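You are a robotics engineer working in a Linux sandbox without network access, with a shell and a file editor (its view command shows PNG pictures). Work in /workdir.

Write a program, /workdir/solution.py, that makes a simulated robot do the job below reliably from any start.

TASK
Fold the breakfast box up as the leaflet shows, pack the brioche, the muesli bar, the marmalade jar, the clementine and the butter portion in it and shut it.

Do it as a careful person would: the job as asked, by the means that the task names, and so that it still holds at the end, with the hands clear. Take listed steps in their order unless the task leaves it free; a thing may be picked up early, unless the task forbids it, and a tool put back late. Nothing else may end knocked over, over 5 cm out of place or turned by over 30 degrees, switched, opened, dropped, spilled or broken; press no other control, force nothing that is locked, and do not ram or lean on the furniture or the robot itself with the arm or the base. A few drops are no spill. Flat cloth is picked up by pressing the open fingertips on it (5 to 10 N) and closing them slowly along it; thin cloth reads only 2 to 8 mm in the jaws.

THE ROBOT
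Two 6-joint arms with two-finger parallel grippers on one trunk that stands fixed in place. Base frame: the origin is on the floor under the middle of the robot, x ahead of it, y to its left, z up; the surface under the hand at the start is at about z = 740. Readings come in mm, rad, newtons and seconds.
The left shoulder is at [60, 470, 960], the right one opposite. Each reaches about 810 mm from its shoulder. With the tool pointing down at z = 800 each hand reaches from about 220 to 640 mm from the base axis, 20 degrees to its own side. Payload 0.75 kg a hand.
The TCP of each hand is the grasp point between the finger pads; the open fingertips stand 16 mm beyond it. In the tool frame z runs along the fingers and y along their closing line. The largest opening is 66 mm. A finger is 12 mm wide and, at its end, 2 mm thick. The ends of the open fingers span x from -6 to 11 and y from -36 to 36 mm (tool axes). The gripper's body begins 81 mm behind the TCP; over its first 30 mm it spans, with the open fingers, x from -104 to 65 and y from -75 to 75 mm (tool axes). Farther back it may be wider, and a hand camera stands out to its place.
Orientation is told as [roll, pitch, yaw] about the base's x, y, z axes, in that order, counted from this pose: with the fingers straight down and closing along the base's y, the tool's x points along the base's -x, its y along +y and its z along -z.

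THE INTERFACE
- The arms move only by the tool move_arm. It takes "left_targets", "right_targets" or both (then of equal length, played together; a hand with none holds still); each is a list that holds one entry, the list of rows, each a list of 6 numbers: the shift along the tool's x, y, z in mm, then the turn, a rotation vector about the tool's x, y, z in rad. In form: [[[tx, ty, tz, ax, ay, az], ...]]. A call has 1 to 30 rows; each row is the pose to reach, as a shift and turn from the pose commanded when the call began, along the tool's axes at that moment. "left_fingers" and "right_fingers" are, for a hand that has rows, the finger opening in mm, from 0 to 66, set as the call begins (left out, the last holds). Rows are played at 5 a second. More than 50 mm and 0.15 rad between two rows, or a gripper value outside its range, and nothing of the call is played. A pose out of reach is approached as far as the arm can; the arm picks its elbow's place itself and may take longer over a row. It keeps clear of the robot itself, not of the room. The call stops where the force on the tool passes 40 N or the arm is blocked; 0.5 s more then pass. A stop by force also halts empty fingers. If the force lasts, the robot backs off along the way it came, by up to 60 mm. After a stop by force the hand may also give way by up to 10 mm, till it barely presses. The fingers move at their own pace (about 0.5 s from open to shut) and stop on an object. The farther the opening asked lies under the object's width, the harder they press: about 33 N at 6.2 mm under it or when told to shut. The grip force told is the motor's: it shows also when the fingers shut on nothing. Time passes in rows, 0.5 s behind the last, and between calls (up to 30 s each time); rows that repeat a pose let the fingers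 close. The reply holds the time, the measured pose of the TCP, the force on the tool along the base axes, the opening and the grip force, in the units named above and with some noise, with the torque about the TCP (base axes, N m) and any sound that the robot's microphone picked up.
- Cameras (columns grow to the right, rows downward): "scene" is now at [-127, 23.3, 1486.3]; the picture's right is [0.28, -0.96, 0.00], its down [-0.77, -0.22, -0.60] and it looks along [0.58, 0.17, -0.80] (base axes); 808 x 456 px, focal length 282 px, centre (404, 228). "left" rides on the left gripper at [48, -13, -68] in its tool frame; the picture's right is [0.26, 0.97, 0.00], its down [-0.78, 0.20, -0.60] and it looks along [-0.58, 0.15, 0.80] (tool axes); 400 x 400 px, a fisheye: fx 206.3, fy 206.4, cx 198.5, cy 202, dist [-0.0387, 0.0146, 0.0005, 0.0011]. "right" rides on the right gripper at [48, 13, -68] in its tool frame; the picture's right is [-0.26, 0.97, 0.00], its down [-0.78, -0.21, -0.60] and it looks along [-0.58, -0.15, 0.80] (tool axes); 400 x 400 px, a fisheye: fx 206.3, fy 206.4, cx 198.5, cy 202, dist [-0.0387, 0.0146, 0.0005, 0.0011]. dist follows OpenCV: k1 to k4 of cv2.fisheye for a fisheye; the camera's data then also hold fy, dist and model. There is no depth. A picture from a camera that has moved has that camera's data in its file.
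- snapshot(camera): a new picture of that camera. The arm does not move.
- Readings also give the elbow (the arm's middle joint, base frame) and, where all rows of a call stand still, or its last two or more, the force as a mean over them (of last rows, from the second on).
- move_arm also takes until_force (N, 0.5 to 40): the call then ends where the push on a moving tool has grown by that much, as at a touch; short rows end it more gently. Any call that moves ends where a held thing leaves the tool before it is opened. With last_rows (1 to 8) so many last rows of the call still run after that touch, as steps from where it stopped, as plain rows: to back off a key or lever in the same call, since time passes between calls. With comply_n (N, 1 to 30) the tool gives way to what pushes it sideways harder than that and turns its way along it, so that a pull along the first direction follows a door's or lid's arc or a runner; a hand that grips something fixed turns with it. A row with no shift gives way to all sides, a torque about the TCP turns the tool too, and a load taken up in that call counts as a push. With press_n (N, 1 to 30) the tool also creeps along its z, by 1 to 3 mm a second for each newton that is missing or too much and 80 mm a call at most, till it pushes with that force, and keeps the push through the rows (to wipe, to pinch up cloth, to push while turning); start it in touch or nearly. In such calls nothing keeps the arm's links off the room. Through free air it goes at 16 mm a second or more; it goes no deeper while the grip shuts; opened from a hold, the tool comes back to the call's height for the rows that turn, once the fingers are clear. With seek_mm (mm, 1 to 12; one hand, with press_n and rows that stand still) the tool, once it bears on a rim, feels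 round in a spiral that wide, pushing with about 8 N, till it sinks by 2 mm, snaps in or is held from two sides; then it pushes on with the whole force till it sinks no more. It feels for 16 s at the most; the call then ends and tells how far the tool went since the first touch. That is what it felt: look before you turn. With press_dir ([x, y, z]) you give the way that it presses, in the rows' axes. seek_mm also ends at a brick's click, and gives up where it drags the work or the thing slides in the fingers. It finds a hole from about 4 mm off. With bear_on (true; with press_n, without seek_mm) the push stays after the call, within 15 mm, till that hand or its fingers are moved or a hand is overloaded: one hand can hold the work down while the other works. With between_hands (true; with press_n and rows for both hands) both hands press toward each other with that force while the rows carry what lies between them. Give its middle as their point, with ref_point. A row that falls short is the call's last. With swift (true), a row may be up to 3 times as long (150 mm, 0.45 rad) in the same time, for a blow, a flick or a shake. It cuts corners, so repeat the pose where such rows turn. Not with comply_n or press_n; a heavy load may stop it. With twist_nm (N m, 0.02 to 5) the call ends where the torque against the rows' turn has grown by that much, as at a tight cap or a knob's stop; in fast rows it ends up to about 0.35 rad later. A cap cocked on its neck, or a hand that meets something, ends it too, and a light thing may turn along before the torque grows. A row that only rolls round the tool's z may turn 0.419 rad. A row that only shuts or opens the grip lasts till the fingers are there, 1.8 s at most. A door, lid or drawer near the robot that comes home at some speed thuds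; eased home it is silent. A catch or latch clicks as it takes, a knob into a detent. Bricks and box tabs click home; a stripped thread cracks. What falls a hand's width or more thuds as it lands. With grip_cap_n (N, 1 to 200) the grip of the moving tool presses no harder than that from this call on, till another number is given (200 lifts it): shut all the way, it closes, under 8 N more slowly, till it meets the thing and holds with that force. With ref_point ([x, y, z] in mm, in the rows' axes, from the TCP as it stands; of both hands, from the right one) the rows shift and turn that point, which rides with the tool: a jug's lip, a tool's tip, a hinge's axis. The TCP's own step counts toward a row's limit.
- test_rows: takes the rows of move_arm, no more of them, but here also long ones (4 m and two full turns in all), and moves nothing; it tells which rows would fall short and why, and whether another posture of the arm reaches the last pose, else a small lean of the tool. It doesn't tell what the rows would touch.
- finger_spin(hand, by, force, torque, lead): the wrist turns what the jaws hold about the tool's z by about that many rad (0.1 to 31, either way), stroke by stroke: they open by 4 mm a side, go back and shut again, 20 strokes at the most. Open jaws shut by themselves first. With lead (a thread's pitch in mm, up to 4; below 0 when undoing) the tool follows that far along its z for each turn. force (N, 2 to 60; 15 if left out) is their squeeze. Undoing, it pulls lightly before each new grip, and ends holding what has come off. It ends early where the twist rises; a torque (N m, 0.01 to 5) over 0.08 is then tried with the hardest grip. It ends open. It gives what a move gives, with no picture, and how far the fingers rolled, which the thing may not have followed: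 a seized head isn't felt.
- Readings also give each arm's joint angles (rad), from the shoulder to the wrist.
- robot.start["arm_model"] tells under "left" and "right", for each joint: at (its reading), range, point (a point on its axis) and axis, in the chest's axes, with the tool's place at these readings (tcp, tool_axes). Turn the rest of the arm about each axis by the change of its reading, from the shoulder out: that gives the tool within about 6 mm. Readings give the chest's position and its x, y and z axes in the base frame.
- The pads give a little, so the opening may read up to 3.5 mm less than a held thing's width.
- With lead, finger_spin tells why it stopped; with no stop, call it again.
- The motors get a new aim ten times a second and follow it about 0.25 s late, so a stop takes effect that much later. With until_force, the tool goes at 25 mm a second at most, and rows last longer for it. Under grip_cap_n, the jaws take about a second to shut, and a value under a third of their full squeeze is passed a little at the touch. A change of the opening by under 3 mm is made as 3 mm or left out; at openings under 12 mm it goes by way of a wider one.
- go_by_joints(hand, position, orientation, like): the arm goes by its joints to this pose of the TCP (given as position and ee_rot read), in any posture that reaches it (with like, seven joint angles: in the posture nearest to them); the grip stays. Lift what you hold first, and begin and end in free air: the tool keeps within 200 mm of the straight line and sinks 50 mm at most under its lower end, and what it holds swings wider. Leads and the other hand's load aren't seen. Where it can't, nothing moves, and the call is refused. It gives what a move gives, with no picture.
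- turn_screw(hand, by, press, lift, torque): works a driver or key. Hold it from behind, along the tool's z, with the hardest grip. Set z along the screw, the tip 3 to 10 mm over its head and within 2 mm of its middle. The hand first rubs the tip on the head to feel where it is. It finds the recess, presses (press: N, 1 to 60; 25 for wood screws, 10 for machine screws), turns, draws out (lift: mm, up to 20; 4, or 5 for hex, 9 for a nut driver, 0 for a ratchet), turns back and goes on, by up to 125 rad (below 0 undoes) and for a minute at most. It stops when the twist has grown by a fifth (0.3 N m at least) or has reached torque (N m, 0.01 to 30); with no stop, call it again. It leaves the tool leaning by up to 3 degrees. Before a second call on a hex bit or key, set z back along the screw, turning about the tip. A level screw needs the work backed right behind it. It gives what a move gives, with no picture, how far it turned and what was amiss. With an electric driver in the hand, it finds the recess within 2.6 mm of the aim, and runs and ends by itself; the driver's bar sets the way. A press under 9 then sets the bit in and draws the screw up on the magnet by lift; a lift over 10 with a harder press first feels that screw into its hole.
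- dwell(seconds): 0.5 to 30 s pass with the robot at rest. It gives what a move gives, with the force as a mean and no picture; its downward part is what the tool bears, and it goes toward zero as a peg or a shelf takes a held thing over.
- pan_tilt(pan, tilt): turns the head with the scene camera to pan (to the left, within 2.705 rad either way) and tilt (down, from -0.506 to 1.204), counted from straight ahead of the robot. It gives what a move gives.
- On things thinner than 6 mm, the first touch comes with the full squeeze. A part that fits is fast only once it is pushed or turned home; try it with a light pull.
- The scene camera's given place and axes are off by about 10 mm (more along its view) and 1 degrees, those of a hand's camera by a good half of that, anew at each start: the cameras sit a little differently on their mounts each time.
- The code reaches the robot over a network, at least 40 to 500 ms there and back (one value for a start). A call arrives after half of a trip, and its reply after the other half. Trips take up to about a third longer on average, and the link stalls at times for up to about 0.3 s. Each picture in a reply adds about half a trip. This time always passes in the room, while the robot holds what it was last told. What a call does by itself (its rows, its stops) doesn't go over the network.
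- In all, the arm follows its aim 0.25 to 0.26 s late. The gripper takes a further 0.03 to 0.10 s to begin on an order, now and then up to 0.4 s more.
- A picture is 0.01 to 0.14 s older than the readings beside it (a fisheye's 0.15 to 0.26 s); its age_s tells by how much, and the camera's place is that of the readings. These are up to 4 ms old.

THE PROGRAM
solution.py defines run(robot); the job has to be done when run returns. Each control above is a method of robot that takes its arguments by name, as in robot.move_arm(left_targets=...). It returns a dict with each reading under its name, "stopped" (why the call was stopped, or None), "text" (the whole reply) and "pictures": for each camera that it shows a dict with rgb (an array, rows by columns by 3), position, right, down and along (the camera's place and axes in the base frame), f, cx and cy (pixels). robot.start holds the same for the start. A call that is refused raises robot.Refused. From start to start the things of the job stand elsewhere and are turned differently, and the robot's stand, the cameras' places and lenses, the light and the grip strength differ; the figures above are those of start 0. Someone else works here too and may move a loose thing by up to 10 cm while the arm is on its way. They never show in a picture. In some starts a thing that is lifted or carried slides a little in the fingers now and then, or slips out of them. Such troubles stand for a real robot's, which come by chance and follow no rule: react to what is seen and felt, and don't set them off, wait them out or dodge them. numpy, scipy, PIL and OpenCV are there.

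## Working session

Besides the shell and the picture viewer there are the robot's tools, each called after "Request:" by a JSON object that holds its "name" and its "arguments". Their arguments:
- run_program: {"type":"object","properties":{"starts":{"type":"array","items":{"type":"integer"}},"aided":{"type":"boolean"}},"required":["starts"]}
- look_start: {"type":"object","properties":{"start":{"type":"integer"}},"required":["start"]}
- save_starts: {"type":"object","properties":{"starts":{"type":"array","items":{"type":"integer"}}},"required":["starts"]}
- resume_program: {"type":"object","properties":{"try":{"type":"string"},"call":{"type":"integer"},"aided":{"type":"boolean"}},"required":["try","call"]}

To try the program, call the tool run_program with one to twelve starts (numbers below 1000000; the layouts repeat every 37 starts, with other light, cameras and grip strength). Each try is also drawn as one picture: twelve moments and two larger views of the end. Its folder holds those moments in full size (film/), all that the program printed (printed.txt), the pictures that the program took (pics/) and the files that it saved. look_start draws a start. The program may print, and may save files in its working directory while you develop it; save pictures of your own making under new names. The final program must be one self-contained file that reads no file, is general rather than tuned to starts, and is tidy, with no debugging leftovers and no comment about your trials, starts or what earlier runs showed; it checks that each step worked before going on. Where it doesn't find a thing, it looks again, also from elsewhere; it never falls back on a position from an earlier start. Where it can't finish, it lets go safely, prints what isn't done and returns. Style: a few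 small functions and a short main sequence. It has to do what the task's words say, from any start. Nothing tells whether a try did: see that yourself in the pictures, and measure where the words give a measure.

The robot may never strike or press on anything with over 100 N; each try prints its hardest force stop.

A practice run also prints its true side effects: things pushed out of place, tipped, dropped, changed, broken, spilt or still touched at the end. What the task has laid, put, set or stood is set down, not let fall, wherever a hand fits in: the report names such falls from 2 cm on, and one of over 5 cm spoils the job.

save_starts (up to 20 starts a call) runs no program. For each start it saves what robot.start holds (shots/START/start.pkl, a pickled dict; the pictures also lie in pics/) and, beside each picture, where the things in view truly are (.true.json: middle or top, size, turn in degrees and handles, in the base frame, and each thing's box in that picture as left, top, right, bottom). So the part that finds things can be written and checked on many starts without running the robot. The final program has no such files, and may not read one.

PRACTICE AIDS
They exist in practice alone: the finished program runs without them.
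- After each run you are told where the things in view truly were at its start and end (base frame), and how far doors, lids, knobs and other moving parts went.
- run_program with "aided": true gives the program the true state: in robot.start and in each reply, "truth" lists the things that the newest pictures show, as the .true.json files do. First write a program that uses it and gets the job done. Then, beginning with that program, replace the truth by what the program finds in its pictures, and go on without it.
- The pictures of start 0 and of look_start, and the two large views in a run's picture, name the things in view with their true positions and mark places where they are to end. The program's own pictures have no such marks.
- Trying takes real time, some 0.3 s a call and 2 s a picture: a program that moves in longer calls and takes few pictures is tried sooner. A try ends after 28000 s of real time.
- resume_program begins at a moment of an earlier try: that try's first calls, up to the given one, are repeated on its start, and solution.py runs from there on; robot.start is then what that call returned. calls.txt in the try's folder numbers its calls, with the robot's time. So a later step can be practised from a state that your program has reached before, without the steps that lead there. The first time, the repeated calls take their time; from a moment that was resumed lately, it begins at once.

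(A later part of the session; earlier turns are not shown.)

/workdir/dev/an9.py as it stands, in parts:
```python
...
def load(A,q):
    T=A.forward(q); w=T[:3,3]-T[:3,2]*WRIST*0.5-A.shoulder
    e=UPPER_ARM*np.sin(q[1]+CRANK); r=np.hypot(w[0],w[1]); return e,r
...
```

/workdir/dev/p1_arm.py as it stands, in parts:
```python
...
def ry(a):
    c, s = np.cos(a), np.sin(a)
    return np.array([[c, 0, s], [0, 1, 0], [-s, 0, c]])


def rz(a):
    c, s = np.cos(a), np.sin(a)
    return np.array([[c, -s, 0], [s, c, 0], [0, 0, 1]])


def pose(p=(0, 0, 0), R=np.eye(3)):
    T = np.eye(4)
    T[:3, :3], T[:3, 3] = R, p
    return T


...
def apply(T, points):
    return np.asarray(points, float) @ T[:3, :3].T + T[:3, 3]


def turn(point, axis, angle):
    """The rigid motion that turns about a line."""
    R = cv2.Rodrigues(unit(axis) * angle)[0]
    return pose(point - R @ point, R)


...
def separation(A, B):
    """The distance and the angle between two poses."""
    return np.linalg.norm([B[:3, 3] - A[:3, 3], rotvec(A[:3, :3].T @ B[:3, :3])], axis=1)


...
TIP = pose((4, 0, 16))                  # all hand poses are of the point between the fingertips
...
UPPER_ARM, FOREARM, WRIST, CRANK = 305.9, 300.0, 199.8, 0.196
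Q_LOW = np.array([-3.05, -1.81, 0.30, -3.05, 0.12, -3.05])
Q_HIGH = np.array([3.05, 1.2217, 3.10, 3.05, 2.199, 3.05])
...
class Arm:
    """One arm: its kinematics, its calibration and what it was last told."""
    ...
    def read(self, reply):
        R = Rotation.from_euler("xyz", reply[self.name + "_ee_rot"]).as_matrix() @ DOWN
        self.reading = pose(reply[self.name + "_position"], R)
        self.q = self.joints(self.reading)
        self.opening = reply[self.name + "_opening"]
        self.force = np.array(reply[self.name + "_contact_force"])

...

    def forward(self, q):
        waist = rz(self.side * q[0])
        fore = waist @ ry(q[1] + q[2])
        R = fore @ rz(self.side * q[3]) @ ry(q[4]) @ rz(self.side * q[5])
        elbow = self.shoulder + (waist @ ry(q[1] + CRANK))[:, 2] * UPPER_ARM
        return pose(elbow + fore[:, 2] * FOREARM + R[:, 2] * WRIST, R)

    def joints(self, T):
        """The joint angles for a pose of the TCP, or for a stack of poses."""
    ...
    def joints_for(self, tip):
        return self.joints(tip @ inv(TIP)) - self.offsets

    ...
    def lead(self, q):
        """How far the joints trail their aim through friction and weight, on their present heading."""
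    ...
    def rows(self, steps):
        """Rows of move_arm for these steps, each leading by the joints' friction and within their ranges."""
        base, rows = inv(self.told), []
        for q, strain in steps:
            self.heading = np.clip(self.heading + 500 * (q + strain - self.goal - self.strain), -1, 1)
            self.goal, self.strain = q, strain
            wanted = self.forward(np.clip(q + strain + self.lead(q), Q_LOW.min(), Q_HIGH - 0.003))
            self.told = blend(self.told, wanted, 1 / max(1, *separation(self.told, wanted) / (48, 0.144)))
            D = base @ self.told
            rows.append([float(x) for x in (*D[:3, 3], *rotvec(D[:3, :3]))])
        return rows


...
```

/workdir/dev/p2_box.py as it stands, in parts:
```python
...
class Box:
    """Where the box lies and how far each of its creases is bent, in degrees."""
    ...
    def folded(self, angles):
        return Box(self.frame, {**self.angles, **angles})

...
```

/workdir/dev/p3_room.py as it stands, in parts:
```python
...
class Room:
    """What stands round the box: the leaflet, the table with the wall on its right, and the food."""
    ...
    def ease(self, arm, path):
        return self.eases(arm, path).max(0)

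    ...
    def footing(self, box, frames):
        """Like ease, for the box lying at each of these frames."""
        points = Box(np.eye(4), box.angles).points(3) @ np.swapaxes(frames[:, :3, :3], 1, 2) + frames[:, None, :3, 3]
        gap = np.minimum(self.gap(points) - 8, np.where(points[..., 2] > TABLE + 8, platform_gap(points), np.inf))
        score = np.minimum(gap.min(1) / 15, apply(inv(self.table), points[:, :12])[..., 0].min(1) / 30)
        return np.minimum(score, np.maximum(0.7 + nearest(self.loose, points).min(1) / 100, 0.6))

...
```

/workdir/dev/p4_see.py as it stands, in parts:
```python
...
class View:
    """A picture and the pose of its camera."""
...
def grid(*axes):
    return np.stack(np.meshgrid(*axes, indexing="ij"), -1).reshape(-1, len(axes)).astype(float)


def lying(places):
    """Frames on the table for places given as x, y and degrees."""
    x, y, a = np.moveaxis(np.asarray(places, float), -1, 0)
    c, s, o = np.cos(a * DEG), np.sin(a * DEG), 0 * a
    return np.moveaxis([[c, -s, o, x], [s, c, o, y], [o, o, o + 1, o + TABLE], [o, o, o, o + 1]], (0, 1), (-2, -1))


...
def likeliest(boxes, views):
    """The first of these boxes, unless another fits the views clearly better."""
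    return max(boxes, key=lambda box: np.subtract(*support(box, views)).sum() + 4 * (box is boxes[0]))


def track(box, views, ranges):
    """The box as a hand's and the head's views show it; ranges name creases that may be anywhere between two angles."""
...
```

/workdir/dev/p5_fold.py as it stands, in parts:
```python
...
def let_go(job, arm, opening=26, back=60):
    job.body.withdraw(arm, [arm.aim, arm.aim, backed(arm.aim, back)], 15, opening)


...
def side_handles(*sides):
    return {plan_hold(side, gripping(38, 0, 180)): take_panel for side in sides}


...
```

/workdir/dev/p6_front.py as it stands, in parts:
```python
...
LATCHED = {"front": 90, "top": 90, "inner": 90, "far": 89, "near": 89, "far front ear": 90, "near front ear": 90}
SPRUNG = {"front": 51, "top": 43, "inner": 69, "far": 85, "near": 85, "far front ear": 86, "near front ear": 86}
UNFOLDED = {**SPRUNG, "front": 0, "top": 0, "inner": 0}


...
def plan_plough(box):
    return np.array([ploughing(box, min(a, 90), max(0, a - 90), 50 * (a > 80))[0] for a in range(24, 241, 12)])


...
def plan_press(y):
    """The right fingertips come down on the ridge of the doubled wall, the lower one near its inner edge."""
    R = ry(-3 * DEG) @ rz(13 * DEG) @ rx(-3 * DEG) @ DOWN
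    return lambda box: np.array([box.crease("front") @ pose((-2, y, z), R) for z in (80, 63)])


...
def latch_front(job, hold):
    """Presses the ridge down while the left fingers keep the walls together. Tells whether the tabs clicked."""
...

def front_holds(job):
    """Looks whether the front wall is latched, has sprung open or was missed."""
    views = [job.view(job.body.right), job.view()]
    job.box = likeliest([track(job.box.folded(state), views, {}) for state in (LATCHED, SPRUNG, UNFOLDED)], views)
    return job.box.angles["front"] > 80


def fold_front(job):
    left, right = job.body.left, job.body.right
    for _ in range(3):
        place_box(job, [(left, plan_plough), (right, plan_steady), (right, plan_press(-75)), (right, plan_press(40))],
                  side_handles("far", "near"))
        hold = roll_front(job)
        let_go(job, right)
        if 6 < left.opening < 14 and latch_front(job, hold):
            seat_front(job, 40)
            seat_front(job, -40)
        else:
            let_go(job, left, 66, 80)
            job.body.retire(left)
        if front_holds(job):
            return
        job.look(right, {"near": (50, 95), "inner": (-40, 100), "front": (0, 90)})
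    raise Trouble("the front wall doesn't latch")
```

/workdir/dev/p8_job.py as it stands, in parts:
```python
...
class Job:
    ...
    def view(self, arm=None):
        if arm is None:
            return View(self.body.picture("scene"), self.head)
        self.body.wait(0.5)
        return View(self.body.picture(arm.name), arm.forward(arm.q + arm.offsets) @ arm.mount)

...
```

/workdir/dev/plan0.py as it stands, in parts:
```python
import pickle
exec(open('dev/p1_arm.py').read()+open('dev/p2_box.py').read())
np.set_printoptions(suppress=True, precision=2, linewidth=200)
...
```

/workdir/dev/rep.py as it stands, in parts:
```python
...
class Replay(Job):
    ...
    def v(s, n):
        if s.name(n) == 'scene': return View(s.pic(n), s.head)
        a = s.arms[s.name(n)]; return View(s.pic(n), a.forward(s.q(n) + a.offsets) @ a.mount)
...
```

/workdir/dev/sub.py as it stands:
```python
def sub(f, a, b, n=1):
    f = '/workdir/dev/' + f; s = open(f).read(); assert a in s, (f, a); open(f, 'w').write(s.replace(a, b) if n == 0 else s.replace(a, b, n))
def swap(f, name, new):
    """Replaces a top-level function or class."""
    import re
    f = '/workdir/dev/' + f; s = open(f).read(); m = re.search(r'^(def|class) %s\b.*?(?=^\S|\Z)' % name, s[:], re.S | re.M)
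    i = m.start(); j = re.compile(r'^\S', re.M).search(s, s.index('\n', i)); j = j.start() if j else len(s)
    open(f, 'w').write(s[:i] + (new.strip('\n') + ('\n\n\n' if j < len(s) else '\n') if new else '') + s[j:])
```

```bash
cd /workdir; grep -o '"name": "leaflet"[^}]*' shots/84/pics/*.true.json | head -1 | cut -c1-200; python dev/rep.py <<'E'
d = pickle.load(open('runs/127_start84/log.pkl', 'rb')); room = Room(*d['room']); m = d['marks']['fold_front']
print([(t['centre'], t['yaw']) for t in d['truth0'] if t['name'] == 'leaflet'])
print([(e['n'], t['centre'][:2]) for e in d['log'][::4] for t in e['truth'] if t['name'] == 'leaflet'])
for f in room.food: f.frame = m['food'][f.name][0]
s = pickle.load(open('shots/84/start.pkl', 'rb')); L, R = Arm('left', s), Arm('right', s); L.offsets, R.offsets = d['cal'][0][0], d['cal'][1][0]
box = Box(*m['box'])
tasks = [(L, plan_plough), (R, plan_steady), (R, plan_press(-75)), (R, plan_press(40))] + [(R, p) for p in side_handles('far', 'near')]
P = grid(range(335, 460, 15), range(-240, 61, 20), range(-42, 29, 7)); F = lying(P)
S = np.array([room.footing(box, F)] + [room.ease(a, F[:, None] @ p(Box(np.eye(4), box.angles))) for a, p in tasks]).T
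for i in np.argsort(-S[:, :5].min(1))[:8]: print(P[i], S[i])
E
```

```text
[([622.0, -339.0, 873.0], -83.0)]
[(95, [622.0, -339.0]), (281, [629.0, -341.0])]
[ 410. -140.  -14.] [-0.4  1.5 -0.2  1.1  2.9 -2.7  1.6]
[ 410. -120.  -21.] [-0.1  1.4 -0.6  0.6  2.2 -2.8  1.8]
[ 395. -120.   -7.] [-0.2  0.9 -0.6  1.2  3.  -2.4  0.5]
[ 395. -200.   -7.] [-0.5  0.4 -0.6  0.2  4.1 -2.5  0.5]
[ 395. -140.   -7.] [ 0.   1.1 -0.6  1.7  3.3 -2.1  0.5]
[ 395. -160.   -7.] [-0.5  1.3 -0.6  1.9  3.6 -2.1  0.5]
[455.  60. -42.] [ 0.6 -0.5  1.1 -0.6 -0.6 -0.6 -0.7]
[455.  60. -28.] [ 0.4 -0.5  1.5 -0.6 -0.6 -0.6 -0.6]
```

```bash
cd /workdir; grep -B4 -A2 ROCKED runs/127_start64/log.txt | cut -c1-140; python - <<'E'
import sys; sys.path.insert(0,'dev')
from sub import sub
sub('p1_arm.py', '''            self.goal, self.strain = q, strain
            wanted = self.forward(np.clip(q + strain + self.lead(q), Q_LOW.min(), Q_HIGH - 0.003))
''', '''            self.goal, self.strain, wanted = q, strain, self.reachable(q + strain + self.lead(q))
''')
sub('p1_arm.py', '''each leading by the joints' friction and within their ranges."""''', '''each leading by the joints' friction."""''')
sub('p1_arm.py', '''    def forward(self, q):
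        waist = rz(self.side * q[0])
        fore = waist @ ry(q[1] + q[2])
        R = fore @ rz(self.side * q[3]) @ ry(q[4]) @ rz(self.side * q[5])
        elbow = self.shoulder + (waist @ ry(q[1] + CRANK))[:, 2] * UPPER_ARM
        return pose(elbow + fore[:, 2] * FOREARM + R[:, 2] * WRIST, R)
''', '''    def elbow(self, q):
        return self.shoulder + (rz(self.side * q[0]) @ ry(q[1] + CRANK))[:, 2] * UPPER_ARM

    def forward(self, q):
        fore = rz(self.side * q[0]) @ ry(q[1] + q[2])
        R = fore @ rz(self.side * q[3]) @ ry(q[4]) @ rz(self.side * q[5])
        return pose(self.elbow(q) + fore[:, 2] * FOREARM + R[:, 2] * WRIST, R)

    def reachable(self, q):
        """The pose at these joint angles, leant about the fingertips where the shoulder's range ends."""
        T, elbow = self.forward(q), self.elbow(np.minimum(q, Q_HIGH - 0.005))
        for _ in range(4):
            forearm = apply(T, (0, 0, -WRIST)) - elbow
            T = turn((T @ TIP)[:3, 3], np.cross(T[:3, 2], forearm), (np.linalg.norm(forearm) - FOREARM) / WRIST) @ T
        return T
''')
sub('p6_front.py', '''SPRUNG = {"front": 51, "top": 43, "inner": 69, "far": 85, "near": 85, "far front ear": 86, "near front ear": 86}
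UNFOLDED = {**SPRUNG, "front": 0, "top": 0, "inner": 0}
''', '''SPRUNG = [{"front": front, "top": 43 * set_in, "inner": 69 * set_in, "far": 85, "near": 85, "far front ear": 86, "near front ear": 86}
          for front, set_in in grid(range(0, 61, 5), np.linspace(0, 1, 5))]
''')
sub('p6_front.py', '''def front_holds(job):
    """Looks whether the front wall is latched, has sprung open or was missed."""
    views = [job.view(job.body.right), job.view()]
    job.box = likeliest([track(job.box.folded(state), views, {}) for state in (LATCHED, SPRUNG, UNFOLDED)], views)
''', '''def front_holds(job, pinched):
    """Looks whether the front wall is latched, which it can only be after a pinch, or how far it has sprung open."""
    views = [job.view(job.body.right), job.view()]
    latched = track(job.box.folded(LATCHED), views, {})
    job.box = likeliest([latched] * pinched + [latched.folded(angles) for angles in SPRUNG], views); print('front', job.box.angles['front'], job.box.angles['inner'])
''')
sub('p6_front.py', '''        let_go(job, right)
        if 6 < left.opening < 14 and latch_front(job, hold):''', '''        pinched = 6 < left.opening < 14
        let_go(job, right)
        if pinched and latch_front(job, hold):''')
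sub('p6_front.py', 'if front_holds(job):', 'if front_holds(job, pinched):')
E
ls runs/127_start84/pics | grep png | sed 's/.png//' | awk -F_ '$1>355 && $1<400' | tr '\n' ' '
python dev/rep.py <<'E'
s = pickle.load(open('shots/84/start.pkl', 'rb')); L = Arm('left', s)
b = Box(lying((364, -204, 0)))
for T in plan_plough(b)[-4:]:
    q = L.joints_for(T); W = L.reachable(q); print((q[1] * 100).round(), (L.joints(W)[1] * 100).round(1), separation(W @ TIP, T) * (1, 57))
def unpack_view(p): return View(dict(p[0], rgb=cv2.imdecode(p[0]['png'], 1)), p[1])
import time
for run, n in (('123_start83', 471), ('127_start84', 0), ('127_start83', 0), ('127_start56', 0), ('127_start64', 0), ('127_start86', 0)):
    j = Replay(run)
    if not n:
        m = pickle.load(open(f'runs/{run}/log.pkl', 'rb'))['marks']['raise_back']; j.box = Box(*m['box'])
        k = sum('snapshot' in l for l in open(f'runs/{run}/calls.txt').read().split('\n')[:m['n']]); n = j.ns[k - 2]
    else: j.box = Box(lying((425, -141, -14))).folded({'far back ear': 87, 'near back ear': 87})
    j.body = type('B', (), dict(right=1)); j.view = lambda a=None: j.v(n if a else n + 1); t = time.time()
    print(run, front_holds(j, True), round(time.time() - t, 1))
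E
```

```text
frame [ 410. -260.  -14.] foot 1.7 [1.1, 2.0, 1.1] 1s
  look 166 box[451, -239, 742] -16 t0 
  look 173 box[414, -259, 785] -15 t8  ERR [29.9 -7.4 -5. ] {}
  !! poor fit
ROCKED e[ 2 -2 -2] F[ 0 -1 -5] o66 box[413, -259, 742] -15 t0 
  look 177 box[413, -259, 742] -15 t0 
frame [ 415. -262.  -15.] foot 1.8 [1.4, 2.0, 1.0] 1s
359_scene 363_right 364_scene 386_right 387_scene 388_scene 392_right 393_scene 398_right 399_scene 109.0 108.7 [0. 0.]
117.0 116.5 [0. 0.]
122.0 121.7 [0.  0.2]
129.0 121.7 [0.  1.8]
front 0.0 0.0
123_start83 False 1.4
front 40.0 34.5
127_start84 False 1.3
front 90 90
127_start83 True 1.3
front 90 90
127_start56 True 1.3
front 90 90
127_start64 True 1.3
front 90 90
127_start86 True 1.3
```

```bash
cd /workdir && cat final && ./final; wc solution.py; python -c "import ast;ast.parse(open('solution.py').read())" && grep -n "print(" solution.py | head -40; ls dev | head -100
```

```text
#!/usr/bin/env python
import re
parts = 'p1_arm p2_box p2b_food p3_room p4_see p5_fold p6_front p7_lid p7b_pack p8_job p9_run'.split()
s = ''.join(open(f'/workdir/dev/{p}.py').read() for p in parts); out = []
D = r'(rp|st|fp|mark|dbg_food|keep)\('
for line in s.split('\n'):
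    if re.match(r'\s*' + D, line): continue
    out.append(re.sub(r'; (%s|print\().*$' % D, '', line))
open('/workdir/solution.py', 'w').write(open('/workdir/dev/p0_head.py').read() + '\n'.join(out))
 1738 10605 81725 solution.py
1720:            print("Trouble:", trouble)
1736:            print("Not done:", "; ".join(what for what, _ in STEPS[done:]))
1738:    print("The box is folded, packed and shut.")
aid.py
all.pkl
an10.py
an9.py
armdata.pkl
armfit.py
armfit2.py
callof.py
dbg.py
e1.py
e10.py
e11.py
e12.py
e13.py
e14.py
e15.py
e16.py
e17.py
e18.py
e19.py
e2.py
e20.py
e21.py
e22.py
e23.py
e24.py
e25.py
e26.py
e27.py
e28.py
e29.py
e3.py
e30.py
e31.py
e32.py
e33.py
e34.py
e35.py
e36.py
e37.py
e38.py
e39.py
e4.py
e40.py
e41.py
e42.py
e43.py
e44.py
e45.py
e46.py
e47.py
e48.py
e49.py
e5.py
e50.py
e51.py
e52.py
e53.py
e54.py
e55.py
e56.py
e57.py
e58.py
e59.py
e6.py
e7.py
e8.py
e9.py
e_cal.py
f1.py
fingfit.py
fitshape.py
flatfit.py
kin.py
lay.py
lib0.py
mont.py
off.py
p0_head.py
p1_arm.py
p2_box.py
p2b_food.py
p3_room.py
p4_see.py
p5_fold.py
p6_front.py
p7_lid.py
p7b_pack.py
p8_job.py
p9_run.py
plan0.py
rep.py
rooms.pkl
sub.py
t1.py
t_cal.py
t_cal2.py
t_clear.py
t_food.py
t_food2.py
```

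```bash
cd /workdir && sed -n 1,620p solution.py
```

```text
"""Folds the breakfast box as its leaflet shows, packs the five foods in it and shuts the lid.

Card springs back, so each crease is bent well past its place and held there a while. The box is kept as a model of
hinged panels that is fitted to the pictures before each grip; the first pictures also calibrate arms and cameras.
Before each fold the box is moved to where the arms have room for it, and food in its way is set aside.
"""
import re
from contextlib import suppress
from functools import lru_cache, partial

import cv2
import numpy as np
from scipy.optimize import least_squares
from scipy.spatial import ConvexHull, KDTree
from scipy.spatial.transform import Rotation

# ---------------------------------------------------------------- geometry (mm, rad)

UP = np.array([0.0, 0.0, 1.0])
DEG = np.pi / 180


class Trouble(Exception):
    """A step that cannot be completed."""


def unit(v):
    v = np.asarray(v, float)
    return v / (np.linalg.norm(v, axis=-1, keepdims=True) + 1e-12)


def rx(a):
    c, s = np.cos(a), np.sin(a)
    return np.array([[1, 0, 0], [0, c, -s], [0, s, c]])


def ry(a):
    c, s = np.cos(a), np.sin(a)
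    return np.array([[c, 0, s], [0, 1, 0], [-s, 0, c]])


def rz(a):
    c, s = np.cos(a), np.sin(a)
    return np.array([[c, -s, 0], [s, c, 0], [0, 0, 1]])


def pose(p=(0, 0, 0), R=np.eye(3)):
    T = np.eye(4)
    T[:3, :3], T[:3, 3] = R, p
    return T


def inv(T):
    return pose(-T[:3, :3].T @ T[:3, 3], T[:3, :3].T)


def apply(T, points):
    return np.asarray(points, float) @ T[:3, :3].T + T[:3, 3]


def turn(point, axis, angle):
    """The rigid motion that turns about a line."""
    R = cv2.Rodrigues(unit(axis) * angle)[0]
    return pose(point - R @ point, R)


def nudge(d):
    """A small rigid motion: a shift, and a turn given as mm at 200 mm."""
    return pose(d[:3], cv2.Rodrigues(np.asarray(d[3:6], float) / 200)[0])


def rotvec(R):
    return Rotation.from_matrix(R).as_rotvec()


def blend(A, B, t):
    R = A[:3, :3] @ cv2.Rodrigues(rotvec(A[:3, :3].T @ B[:3, :3]) * t)[0]
    return pose(A[:3, 3] + (B[:3, 3] - A[:3, 3]) * t, R)


def separation(A, B):
    """The distance and the angle between two poses."""
    return np.linalg.norm([B[:3, 3] - A[:3, 3], rotvec(A[:3, :3].T @ B[:3, :3])], axis=1)


def raised(T, dz):
    return pose((0, 0, dz)) @ T


# ---------------------------------------------------------------- arms

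DOWN = np.diag([-1.0, 1.0, -1.0])
TIP = pose((4, 0, 16))                  # all hand poses are of the point between the fingertips
FLIPS = np.eye(4), np.diag([-1.0, -1.0, 1.0, 1.0])      # a hand works the same either way round
UPPER_ARM, FOREARM, WRIST, CRANK = 305.9, 300.0, 199.8, 0.196
Q_LOW = np.array([-3.05, -1.81, 0.30, -3.05, 0.12, -3.05])
Q_HIGH = np.array([3.05, 1.2217, 3.10, 3.05, 2.199, 3.05])
STIFFNESS = np.array([64.0, 265.0, 227.0, 70.0, 30.0, 10.0])     # of the joints, N m/rad


def drawn_up(q):
    """The posture near these joint angles with the hand high over the table and clear of the wall."""
    return np.array([max(q[0], -0.3), 0.04, 1.44, 0.0, 1.66, q[5]])


def backed(T, distance):
    return T @ pose((0, 0, -distance))


class Arm:
    """One arm: its kinematics, its calibration and what it was last told."""

    def __init__(self, name, start):
        self.name, self.side = name, 1 if name == "right" else -1
        self.shoulder = np.array([60.0, -470.0 * self.side, 960.0])
        self.offsets, self.mount = np.zeros(6), MOUNTS[name]
        self.read(start)
        self.resync()

    def read(self, reply):
        R = Rotation.from_euler("xyz", reply[self.name + "_ee_rot"]).as_matrix() @ DOWN
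        self.reading = pose(reply[self.name + "_position"], R)
        self.q = self.joints(self.reading)
        self.opening = reply[self.name + "_opening"]
        self.force = np.array(reply[self.name + "_contact_force"])

    def resync(self):
        """Takes the measured pose as the commanded one, as the robot does after a stop."""
        self.told, self.goal, self.checks = self.reading, self.q, 0
        self.heading, self.strain = np.zeros(6), np.zeros(6)

    def observe(self):
        """Corrects the record of the commanded pose by where the arm came to rest in free air."""
        likely = self.forward(self.q + self.lead(self.goal))
        self.checks = 1 + self.checks * (separation(self.told, likely)[0] < 12)
        self.told = blend(self.told, likely, max(0.15, 1 / (self.checks + 0.1)))

    def elbow(self, q):
        return self.shoulder + (rz(self.side * q[0]) @ ry(q[1] + CRANK))[:, 2] * UPPER_ARM

    def forward(self, q):
        fore = rz(self.side * q[0]) @ ry(q[1] + q[2])
        R = fore @ rz(self.side * q[3]) @ ry(q[4]) @ rz(self.side * q[5])
        return pose(self.elbow(q) + fore[:, 2] * FOREARM + R[:, 2] * WRIST, R)

    def reachable(self, q):
        """The pose at these joint angles, leant about the fingertips where the shoulder's range ends."""
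        T, elbow = self.forward(q), self.elbow(np.minimum(q, Q_HIGH - 0.005))
        for _ in range(4):
            forearm = apply(T, (0, 0, -WRIST)) - elbow
            T = turn((T @ TIP)[:3, 3], np.cross(T[:3, 2], forearm), (np.linalg.norm(forearm) - FOREARM) / WRIST) @ T
        return T

    def joints(self, T):
        """The joint angles for a pose of the TCP, or for a stack of poses."""
        w = T[..., :3, 3] - T[..., :3, 2] * WRIST - self.shoulder
        waist = np.arctan2(w[..., 1], w[..., 0])
        bend = np.arccos(np.clip(((w * w).sum(-1) - UPPER_ARM ** 2 - FOREARM ** 2) / (2 * UPPER_ARM * FOREARM), -1, 1))
        lift = np.arctan2(np.hypot(w[..., 0], w[..., 1]), w[..., 2])
        lift -= np.arctan2(FOREARM * np.sin(bend), UPPER_ARM + FOREARM * np.cos(bend))
        level = (T[..., 0, :3] + 1j * T[..., 1, :3]) * np.exp(-1j * waist)[..., None]
        steep = (T[..., 2, :3] + 1j * level.real) * np.exp(-1j * (lift + bend))[..., None]
        return np.stack([self.side * waist, lift - CRANK, bend + CRANK,
                         self.side * np.arctan2(level.imag[..., 2], steep.imag[..., 2]),
                         np.arccos(np.clip(steep.real[..., 2], -1, 1)),
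                         self.side * np.arctan2(steep.real[..., 1], -steep.real[..., 0])], -1)

    def tip_at(self, q):
        return self.forward(q + self.offsets) @ TIP

    def joints_for(self, tip):
        return self.joints(tip @ inv(TIP)) - self.offsets

    @property
    def tip(self):
        return self.tip_at(self.q)

    @property
    def aim(self):
        return self.tip_at(self.goal)

    def lead(self, q):
        """How far the joints trail their aim through friction and weight, on their present heading."""
        elbow = UPPER_ARM * np.sin(q[1] + CRANK)
        hand = np.linalg.norm((apply(self.forward(q), (0, 0, -WRIST / 2)) - self.shoulder)[:2])
        load = (elbow + hand) / 1000 - 0.7
        friction = np.array([1.8, 14 + 14.4 * load, 6.6, 3.4, 3.2, 3.0])
        sag = np.array([0, -7.2 - 21.8 * load, 9.5 - 0.047 * (hand - elbow), 0, 0, 0])
        return (friction * self.heading + sag) / 1000

    def strain_for(self, q, force):
        """How far the soft joints must be aimed beyond q for the fingertips to exert this force."""
        here = self.tip_at(q)[:3, 3]
        return np.array([(self.tip_at(q + d)[:3, 3] - here) @ force for d in np.eye(6) / 1000]) / STIFFNESS

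    def legs(self, path, step):
        """For each leg of a path of poses or (pose, force) pairs: the rows that it needs, its poses, its strains."""
        last, strain = self.aim, self.strain
        for point in path:
            T, force = point if isinstance(point, tuple) else (point, np.zeros(3))
            more = self.strain_for(self.joints_for(T), force) - strain
            span = max(*separation(last, T) / (step, min(0.1, step / 80)), np.abs(more).max() / 0.04)
            yield max(1, int(np.ceil(span))), last, T, strain, more
            last, strain = T, strain + more

    def leg_steps(self, n, start, end, strain, more):
        return [(self.joints_for(blend(start, end, t)), strain + more * t) for t in np.arange(1, n + 1) / n]

    def steps(self, path, step):
        return [s for leg in self.legs(path, step) for s in self.leg_steps(*leg)]

    def swing(self, postures):
        """Steps that turn all joints evenly from the present aim through these joint angles."""
        out = []
        for start, end in zip([self.goal, *postures], postures):
            poses = [self.forward(q) for q in np.linspace(start, end, 21)]
            pace = np.max([separation(A, B) / (34, 0.115) for A, B in zip(poses, poses[1:])])
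            out += [(q, np.zeros(6)) for q in np.linspace(start, end, 2 + int(20 * pace))[1:]]
        return out

    def rejoining(self, steps):
        """These steps, after a stop has put the arm off them."""
        return [tuple(s) for s in np.linspace((self.goal, self.strain), steps[0], 4)[1:-1]] + steps

    def rows(self, steps):
        """Rows of move_arm for these steps, each leading by the joints' friction."""
        base, rows = inv(self.told), []
        for q, strain in steps:
            self.heading = np.clip(self.heading + 500 * (q + strain - self.goal - self.strain), -1, 1)
            self.goal, self.strain, wanted = q, strain, self.reachable(q + strain + self.lead(q))
            self.told = blend(self.told, wanted, 1 / max(1, *separation(self.told, wanted) / (48, 0.144)))
            D = base @ self.told
            rows.append([float(x) for x in (*D[:3, 3], *rotvec(D[:3, :3]))])
        return rows


class Body:
    """The robot: both arms and the cameras."""

    def __init__(self, robot):
        self.robot, self.reply, self.clicked = robot, robot.start, False
        self.arms = self.left, self.right = Arm("left", robot.start), Arm("right", robot.start)

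    def take(self, reply):
        self.reply, self.clicked = reply, self.clicked or "click" in reply["text"]
        self.left.read(reply)
        self.right.read(reply)

    def play(self, steps, fingers={}, free=False, holding=False, **options):
        """Plays lists of steps, one for each moving arm. Tells whether they ran to their end."""
        count = max(len(s) for s in steps.values())
        steps = {arm: s + s[-1:] * (count - len(s)) for arm, s in steps.items()}
        while any(steps.values()):
            call = dict(options)
            for arm in steps:
                call[arm.name + "_targets"] = [arm.rows(steps[arm][:30])]
                if fingers.get(arm) is not None:
                    call[arm.name + "_fingers"] = float(fingers[arm])
            self.take(self.robot.move_arm(**call))
            if not self.reply["stopped"] and "out of reach" not in self.reply["text"]:
                steps = {arm: s[30:] for arm, s in steps.items()}
                continue
            for arm in steps:
                arm.resync()
            slip = re.search(r"row (\d+).*left the tool", self.reply["text"])
            if holding or not slip:
                return False
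            steps = {arm: arm.rejoining(s[int(slip[1]) - 1:]) for arm, s in steps.items()}
        if free:
            for arm in steps:
                arm.observe()
        return True

    def move(self, arm, path, step=30, fingers=None, **options):
        return self.play({arm: arm.steps(path, step)}, {arm: fingers}, **options)

    def together(self, paths, step=30, fingers={}, **options):
        """Moves both arms in step through paths of equal length."""
        steps = {arm: [] for arm in paths}
        for legs in zip(*(arm.legs(path, step) for arm, path in paths.items())):
            for arm, leg in zip(paths, legs):
                steps[arm] += arm.leg_steps(max(other[0] for other in legs), *leg[1:])
        return self.play(steps, fingers, **options)

    def swing(self, arm, postures, fingers=None):
        """Takes an arm through these joint angles in free air."""
        done = self.play({arm: arm.swing(postures)}, {arm: fingers}, True, grip_cap_n=200)
        if not done and separation(arm.tip, arm.tip_at(postures[-1]))[0] > 40:
            raise Trouble(f"the {arm.name} arm is held up")

    def travel(self, arm, T, fingers):
        """Takes a hand to a pose by way of a drawn-up posture that clears everything on the table."""
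        q = arm.joints_for(T)
        self.swing(arm, [drawn_up(arm.goal), drawn_up(q), q], fingers)

    def retire(self, arm):
        """Draws an arm up and turns it out of the way."""
        self.swing(arm, [drawn_up(arm.goal), drawn_up(np.r_[0.15, arm.goal[1:]])])

    def withdraw(self, arm, path, step=15, fingers=None):
        """Takes a hand away from its work, going on after a stop."""
        if not any(self.move(arm, way, step, fingers, grip_cap_n=200) for way in (path, path[-1:])):
            raise Trouble(f"the {arm.name} hand doesn't get clear")

    def grip(self, arm, opening, force=200, rows=3):
        return self.play({arm: [(arm.goal, arm.strain)] * rows}, {arm: opening}, grip_cap_n=force)

    def wait(self, seconds):
        self.take(self.robot.dwell(seconds=seconds))

    def picture(self, camera):
        return self.robot.snapshot(camera=camera)["pictures"][camera]


def reaching(arm, p, tilt):
    """A hand at p that points away from its shoulder by this many degrees and closes level."""
    d = np.asarray(p) - arm.shoulder
    return pose(p, rz(np.arctan2(d[1], d[0])) @ ry(-tilt * DEG) @ DOWN)


# ---------------------------------------------------------------- the box
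# Its frame lies on the table under the middle of the floor: y points to the front wall, x to the far side.

TABLE, TABLE_SIZE, CARD = 740.0, (710.0, 1220.0), 3.0


def mirrored(half):
    return half + [(-x, y) for x, y in half[::-1]]


PANELS = {      # name: parent, a point of the crease, the way that the panel runs from it, outline
    "floor": (None, (0, 0), (1, 0), mirrored([(101.5, -96.6), (101.5, 96.6)])),
    "front": ("floor", (0, 96.6), (0, 1), mirrored([(101.5, 96.6), (101.5, 154.6)])),
    "top": ("front", (0, 154.6), (0, 1), mirrored([(98.7, 154.6), (98.7, 161.5)])),
    "inner": ("top", (0, 161.5), (0, 1), mirrored([(98.7, 161.5), (95.9, 217.7), (73.7, 217.7), (73.7, 220.7),
                                                   (40.5, 220.7), (40.5, 217.7)])),
    "back": ("floor", (0, -96.6), (0, -1), mirrored([(101.5, -154.6), (101.5, -96.6)])),
    "lid": ("back", (0, -154.6), (0, -1), mirrored([(97, -337.6), (97, -154.6)])),
    "flap": ("lid", (0, -337.6), (0, -1), mirrored([(80.5, -387.8), (92.5, -337.6)])),
}
for _side, _x in (("far", 1), ("near", -1)):
    PANELS[_side] = ("floor", (101.5 * _x, 0), (_x, 0),
                     [(x * _x, y) for x, y in ((101.5, -93.2), (159.6, -93.2), (159.6, 93.2), (101.5, 93.2))])
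    PANELS[_side + " wing"] = ("lid", (97 * _x, -246), (_x, 0), [(x * _x, y) for x, y in (
        (97, -331.6), (147, -311.7), (147, -216.2), (135, -192.3), (118, -169.7), (97, -159.3))])
    for _end, _y in ((" front ear", 1), (" back ear", -1)):
        PANELS[_side + _end] = (_side, (101.5 * _x, 93.2 * _y), (0, _y), [(x * _x, y * _y) for x, y in (
            (104, 93.2), (157.7, 93.2), (157.7, 133.2), (147.6, 153.3), (104, 153.3))])
EARS = "far back ear", "near front ear", "near back ear", "far front ear"


@lru_cache(1000)
def folding(name, angle):
    _, point, way, _ = PANELS[name]
    return turn(np.array([*point, CARD / 2]), (way[1], -way[0], 0), angle * DEG)


class Box:
    """Where the box lies and how far each of its creases is bent, in degrees."""

    def __init__(self, frame, angles=None):
        self.frame, self.angles = frame, dict(angles or dict.fromkeys(PANELS, 0.0))

    def placed(self, name):
        """The motion that takes a panel from the drawing of the blank to its place."""
        parent = PANELS[name][0]
        return self.placed(parent) @ folding(name, self.angles[name]) if parent else self.frame

    def frames(self):
        return np.array([self.placed(name) for name in PANELS])

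    def folded(self, angles):
        return Box(self.frame, {**self.angles, **angles})

    def outline(self, name, z=CARD / 2):
        return apply(self.placed(name), [(x, y, z) for x, y in PANELS[name][3]])

    def points(self, count=10):
        """Points spread over all panels."""
        edges = [np.linspace(P, np.roll(P, 1, 0), count, endpoint=False).reshape(-1, 3) for P in map(self.outline, PANELS)]
        return np.concatenate([E + (E.mean(0) - E) * t for E in edges for t in np.linspace(0, 1, count // 3, endpoint=False)])

    def crease(self, name):
        """The frame of a panel's crease: y along it, x the way of the unbent panel, z out of its inner face."""
        parent, point, way, _ = PANELS[name]
        return self.placed(parent) @ pose((*point, CARD / 2), rz(np.arctan2(way[1], way[0])))


def gripping(x, y, heading):
    """A hand that holds a panel by its faces, in its crease's frame, with the fingers pointing this way (degrees)."""
    return pose((x, y, 0), rz(heading * DEG) @ np.array([[0, 0, 1], [1, 0, 0], [0, 1, 0]]))


def bent(angle):
    return pose(R=ry(-angle * DEG))


def across(p, lean=0.0, tilt=0.0, flip=1):
    """A hand in a crease's frame that closes across the crease, leaning away from it and tilted along it."""
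    return pose(p, ry(lean * DEG) @ rx(tilt * DEG) @ rz(-flip * 90 * DEG) @ DOWN)


# ---------------------------------------------------------------- the food
# A colour is log(red / green) + i log(green / blue), with the table taken as grey.

CRUST, GREEN, GOLD, YELLOW, BLUE = 0.28 + 0.33j, -0.4 + 0.28j, 0.15 + 0.52j, 0.08 + 0.38j, -0.17 - 0.15j
PEEL = [0.55 + 0.85j, 0.45 + 0.88j]


def slab_gap(points, length, width, height, corner):
    """How far points lie outside a slab with round corners; negative inside it."""
    q = np.abs(points[..., :2]) - (length / 2 - corner, width / 2 - corner)
    return np.maximum(np.linalg.norm(np.maximum(q, 0), axis=-1) + np.minimum(q.max(-1), 0) - corner, points[..., 2] - height)


class Food:
    """A thing to pack: its slab, its place in the box, how it is gripped, and its coloured patches (slab, colours)."""

    def __init__(self, name, slab, slot, grip_height, squeeze, *patches):
        self.name, self.slab, self.slot, self.patches = name, slab, slot, patches
        self.grip_height, self.squeeze, self.round = grip_height, squeeze, slab[0] == slab[1]
        self.frame, self.misses, self.fetched, self.left_in_tray, self.packed = None, 0, False, False, False

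    def gap(self, points):
        return slab_gap(apply(inv(self.frame), points), *self.slab)


def nearest(foods, points):
    """How far points lie from the nearest of these foods that has been seen."""
    return np.min([np.full(points.shape[:-1], 500)] + [food.gap(points) for food in foods if food.frame is not None], 0)


def breakfast():
    return [Food("muesli bar", (115, 33, 18, 2), (-10, 1, 0), 6, 4, ((115, 35, 9, 2), [GREEN])),
            Food("butter portion", (44, 32, 16, 2), (64, -40, 90), 6, 3, ((46, 36, 9, 2), [YELLOW, BLUE]), ((44, 15, 15, 2), [BLUE])),
            Food("clementine", (52, 52, 38, 26), (-43, 50, 0), 11, 4, ((52, 52, 19, 26), PEEL)),
            Food("marmalade jar", (40, 40, 40, 20), (42, 48, 0), 14, 9, ((39, 39, 38, 19), [GOLD])),
            Food("brioche", (115, 52, 34, 10), (-18, -59, 0), 11, 3, ((84, 46, 16, 19), [CRUST]))]


# ---------------------------------------------------------------- room to work in

HAND = np.array([(x, y, z, 1) for xs, w, zs in (((-32, 24), 75, (-86, -112)), ((-108,), 22, (-101, -151)),
                                                ((61,), 28, (-72, -110)), ((-45, 45), 45, (-260,)))
                 for x in xs for y in (-w, w) for z in zs], float).T
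LEAFLET_WIDTH, LEAFLET_HEIGHT, LEAFLET_SLOPE = 420.0, 270.0, 0.45


def platform_gap(points):
    """How far points lie from the robot's own platform, which overhangs the table."""
    return np.maximum(points[..., 0] - 190, points[..., 2] - 850)


class Room:
    """What stands round the box: the leaflet, the table with the wall on its right, and the food."""

    def __init__(self, leaflet, table):
        self.leaflet, self.table, self.food = leaflet, table, breakfast()

    @property
    def loose(self):
        return [food for food in self.food if not food.packed]

    def gap(self, points):
        x, y, z = np.moveaxis(apply(inv(self.leaflet), points), -1, 0)
        leaflet = np.maximum(np.maximum(LEAFLET_SLOPE * z - x, np.abs(y) - LEAFLET_WIDTH / 2), z - LEAFLET_HEIGHT)
        return np.minimum(leaflet, apply(inv(self.table), points)[..., 1])

    def eases(self, arm, path, on_card=True):
        """For each way round of the hand: 1 or more if the path is comfortable, under 0 if it can't be done."""
        out, path = [], np.concatenate([backed(path[..., :1, :, :], 60), path], -3)
        inset, _, height = np.moveaxis(apply(inv(self.table), path[..., :3, 3]), -1, 0)
        backing = np.minimum(np.where(height < 4, inset / 15 - 1.3, np.inf), (path[..., 0, 3] - 250) / 25) + 3 * (not on_card)
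        for flip in FLIPS:
            points = np.swapaxes((path @ flip)[..., :3, :] @ HAND, -1, -2)
            gap = np.minimum(np.minimum(self.gap(points) - 5, platform_gap(points)), 20 * (points[..., 2] - TABLE - CARD))
            q = arm.joints_for(path @ flip)
            slack, jump = np.minimum(q - Q_LOW, Q_HIGH - q).min(-1), np.abs(np.diff(q, axis=-2)).max((-1, -2)) > 4
            out.append(np.min([slack / 0.16, gap.min(-1) / 15, backing], (0, -1)) - 3 * jump)
        return np.array(out)

    def ease(self, arm, path):
        return self.eases(arm, path).max(0)

    def easiest(self, box, arm, *plans):
        return max(plans, key=lambda plan: min(self.ease(arm, plan(box)), 1))

    def footing(self, box, frames):
        """Like ease, for the box lying at each of these frames."""
        points = Box(np.eye(4), box.angles).points(3) @ np.swapaxes(frames[:, :3, :3], 1, 2) + frames[:, None, :3, 3]
        gap = np.minimum(self.gap(points) - 8, np.where(points[..., 2] > TABLE + 8, platform_gap(points), np.inf))
        score = np.minimum(gap.min(1) / 15, apply(inv(self.table), points[:, :12])[..., 0].min(1) / 30)
        return np.minimum(score, np.maximum(0.7 + nearest(self.loose, points).min(1) / 100, 0.6))

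    def best_frame(self, box, tasks, turns, later):
        """Where the box should lie for these tasks: each is an arm and the plans that it can choose from."""
        frames = np.array([box.frame] + [pose((x, y, TABLE), rz(a * DEG)) for x in range(320, 521, 15)
                                         for y in range(-340, 61, 20) for a in turns])
        score = np.minimum(self.footing(box, frames), self.footing(box.folded(later), frames)).clip(None, 1)
        for arm, *plans in tasks:
            alive = score > min(score.max() - 1, -0.7)
            frames = frames[alive]
            eases = [self.ease(arm, frames[:, None] @ plan(Box(np.eye(4), box.angles))) for plan in plans]
            score = np.minimum(score[alive], np.max(eases, 0))
        way = np.linalg.norm((frames - box.frame)[:, :2] * (200, 0, 0, 1), axis=(1, 2))
        return frames[np.argmax(score - way / 1500 - 0.2 * (way > 0))]

    def swept(self, box, goal, tasks):
        """The points, low over the table, that the box passes on its way to a goal and the hands in their tasks there."""
        points, there = [Box(blend(box.frame, goal, t), box.angles).points() for t in np.linspace(0, 1, 8)], Box(goal, box.angles)
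        hand = np.concatenate([HAND[:3].T * (1, y, 1) * size for y, size in grid(np.linspace(-1, 1, 7), (0.4, 0.7, 1))])
        for arm, *plans in tasks:
            path = self.easiest(there, arm, *plans)(there)
            points += [apply(T @ FLIPS[np.argmax(self.eases(arm, path))], hand) - 10 * UP for T in path]
        points = np.concatenate(points)
        return points[points[:, 2] < TABLE + 65]


# ---------------------------------------------------------------- seeing

MOUNTS = {name: pose((47.8, 13.3 * s, -68), Rotation.from_matrix(
    [[-0.256 * s, -0.776, -0.5765], [0.967, -0.205 * s, -0.153 * s], [0, -0.5965, 0.8027]]).as_matrix())
    for name, s in (("left", -1), ("right", 1))}
FINGER_EDGES = (((8.8, 3.4, 13.7), (16.1, 18.9, -22.8), 14), ((-21.5, 5.5, -39.6), (-2.7, 0.4, 12.0), 18),
                ((2.8, 0.0, 16.0), (7.0, 0.1, 16.1), 3))


class View:
    """A picture and the pose of its camera."""

    def __init__(self, picture, frame=None):
        self.lens, self.frame, self.distant = picture, frame, "dist" not in picture
        if frame is None:
            axes = np.transpose([picture["right"], picture["down"], picture["along"]])
            self.frame = pose(picture["position"], Rotation.from_matrix(axes).as_matrix())
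        self.rgb = cv2.GaussianBlur(np.asarray(picture["rgb"], np.float32), (0, 0), 0.7)
        self.tone = np.log(self.rgb + 12)
        self.brown = self.tone[..., 0] - self.tone[..., 2]

    def project(self, points, frame=None):
        frame, lens = self.frame if frame is None else frame, self.lens
        c = (points - frame[:3, 3]) @ frame[:3, :3]
        scale = 1 / np.maximum(c[..., 2], 1)
        if "dist" in lens:
            r = np.hypot(c[..., 0], c[..., 1]) + 1e-9
            angle = np.arctan2(r, c[..., 2])
            scale = angle * np.polyval([*lens["dist"][::-1], 1], angle ** 2) / r
        return c[..., :2] * scale[..., None] * (lens["f"], lens.get("fy", lens["f"])) + (lens["cx"], lens["cy"])

    def profiles(self, points, outs, reach, frame=None):
        """Lines of pixels across edges, a quarter pixel apart: their places, their colours and their directions."""
        at = self.project(points, frame)
        normals = unit(self.project(points + outs, frame) - at)
        pixels = at[:, None] + normals[:, None] * np.arange(-reach - 2, reach + 2.1, 0.25)[:, None]
        return pixels, sample(self.rgb, pixels), normals


def sample(image, pixels):
    """The values of an image at an array of pixels; 0 outside it."""
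    flat = pixels.reshape(-1, 2).astype(np.float32)
    block = np.resize(flat, (len(flat) // 4096 + 1, 4096, 2))
    values = cv2.remap(image, block, None, cv2.INTER_LINEAR)
    return values.reshape(-1, *image.shape[2:])[:len(flat)].reshape(pixels.shape[:-1] + image.shape[2:])


def grid(*axes):
    return np.stack(np.meshgrid(*axes, indexing="ij"), -1).reshape(-1, len(axes)).astype(float)


def lying(places):
    """Frames on the table for places given as x, y and degrees."""
    x, y, a = np.moveaxis(np.asarray(places, float), -1, 0)
    c, s, o = np.cos(a * DEG), np.sin(a * DEG), 0 * a
    return np.moveaxis([[c, -s, o, x], [s, c, o, y], [o, o, o + 1, o + TABLE], [o, o, o, o + 1]], (0, 1), (-2, -1))


def place_of(frame):
    return np.r_[frame[:2, 3], np.arctan2(frame[1, 0], frame[0, 0]) / DEG]


def spread(places, points):
    frames = lying(places)
    return points @ np.swapaxes(frames[:, :3, :3], 1, 2) + frames[:, None, :3, 3]


def search(score, middle, span, step, rounds=3):
    """The parameters with the best score, on ever finer grids."""
    middle, span, step = (np.array(v, float) for v in (middle, span, step))
    for _ in range(rounds):
        trials = middle + grid(*(np.arange(-n, n + 1) for n in np.round(span / step))) * step
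        scores = np.concatenate([score(part) for part in np.array_split(trials, len(trials) // 2000 + 1)])
        middle, span, step = trials[scores.argmax()], np.minimum(span, step), step / 3
    return middle, scores.max()


def strongest(strength, pixels, least):
    """For each profile the pixel of its strongest edge, and whether that is a clear one."""
    best, most = strength.argmax(1), strength.max(1)
    near = np.abs(np.arange(strength.shape[1]) - best[:, None]) < 8
    weights = near * np.maximum(strength - 0.7 * most[:, None], 1e-6)
    found = (pixels[:, 8:-8] * weights[..., None]).sum(1) / weights.sum(1, keepdims=True)
    return found, (most > least) & (best > 1) & (best < strength.shape[1] - 2)


def finger_points(opening):
    """Points on the fingers' edges in the tool's axes, and the directions of these edges."""
    lines = [(np.linspace(a, b, n) + (0, opening / 2, 0))[::s] * (1, s, 1) for s in (-1, 1) for a, b, n in FINGER_EDGES]
    return np.concatenate(lines), np.concatenate([unit(np.gradient(line, axis=0)) for line in lines])


def match_fingers(view, mount, opening, reach):
    points, along = finger_points(opening)
    pixels, colours, normals = view.profiles(points, unit(np.cross(along, points - mount[:3, 3])), reach, mount)
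    grey = colours.mean(-1)
    found, clear = strongest((grey[:, 16:] - grey[:, :-16]) * (grey[:, :-16] < 110), pixels, 15)
    return points[clear], found[clear], normals[clear]


def rim_points():
    """Points along the edges of all panels: the panel's number, the point, the way out of the panel, the edge's way."""
```

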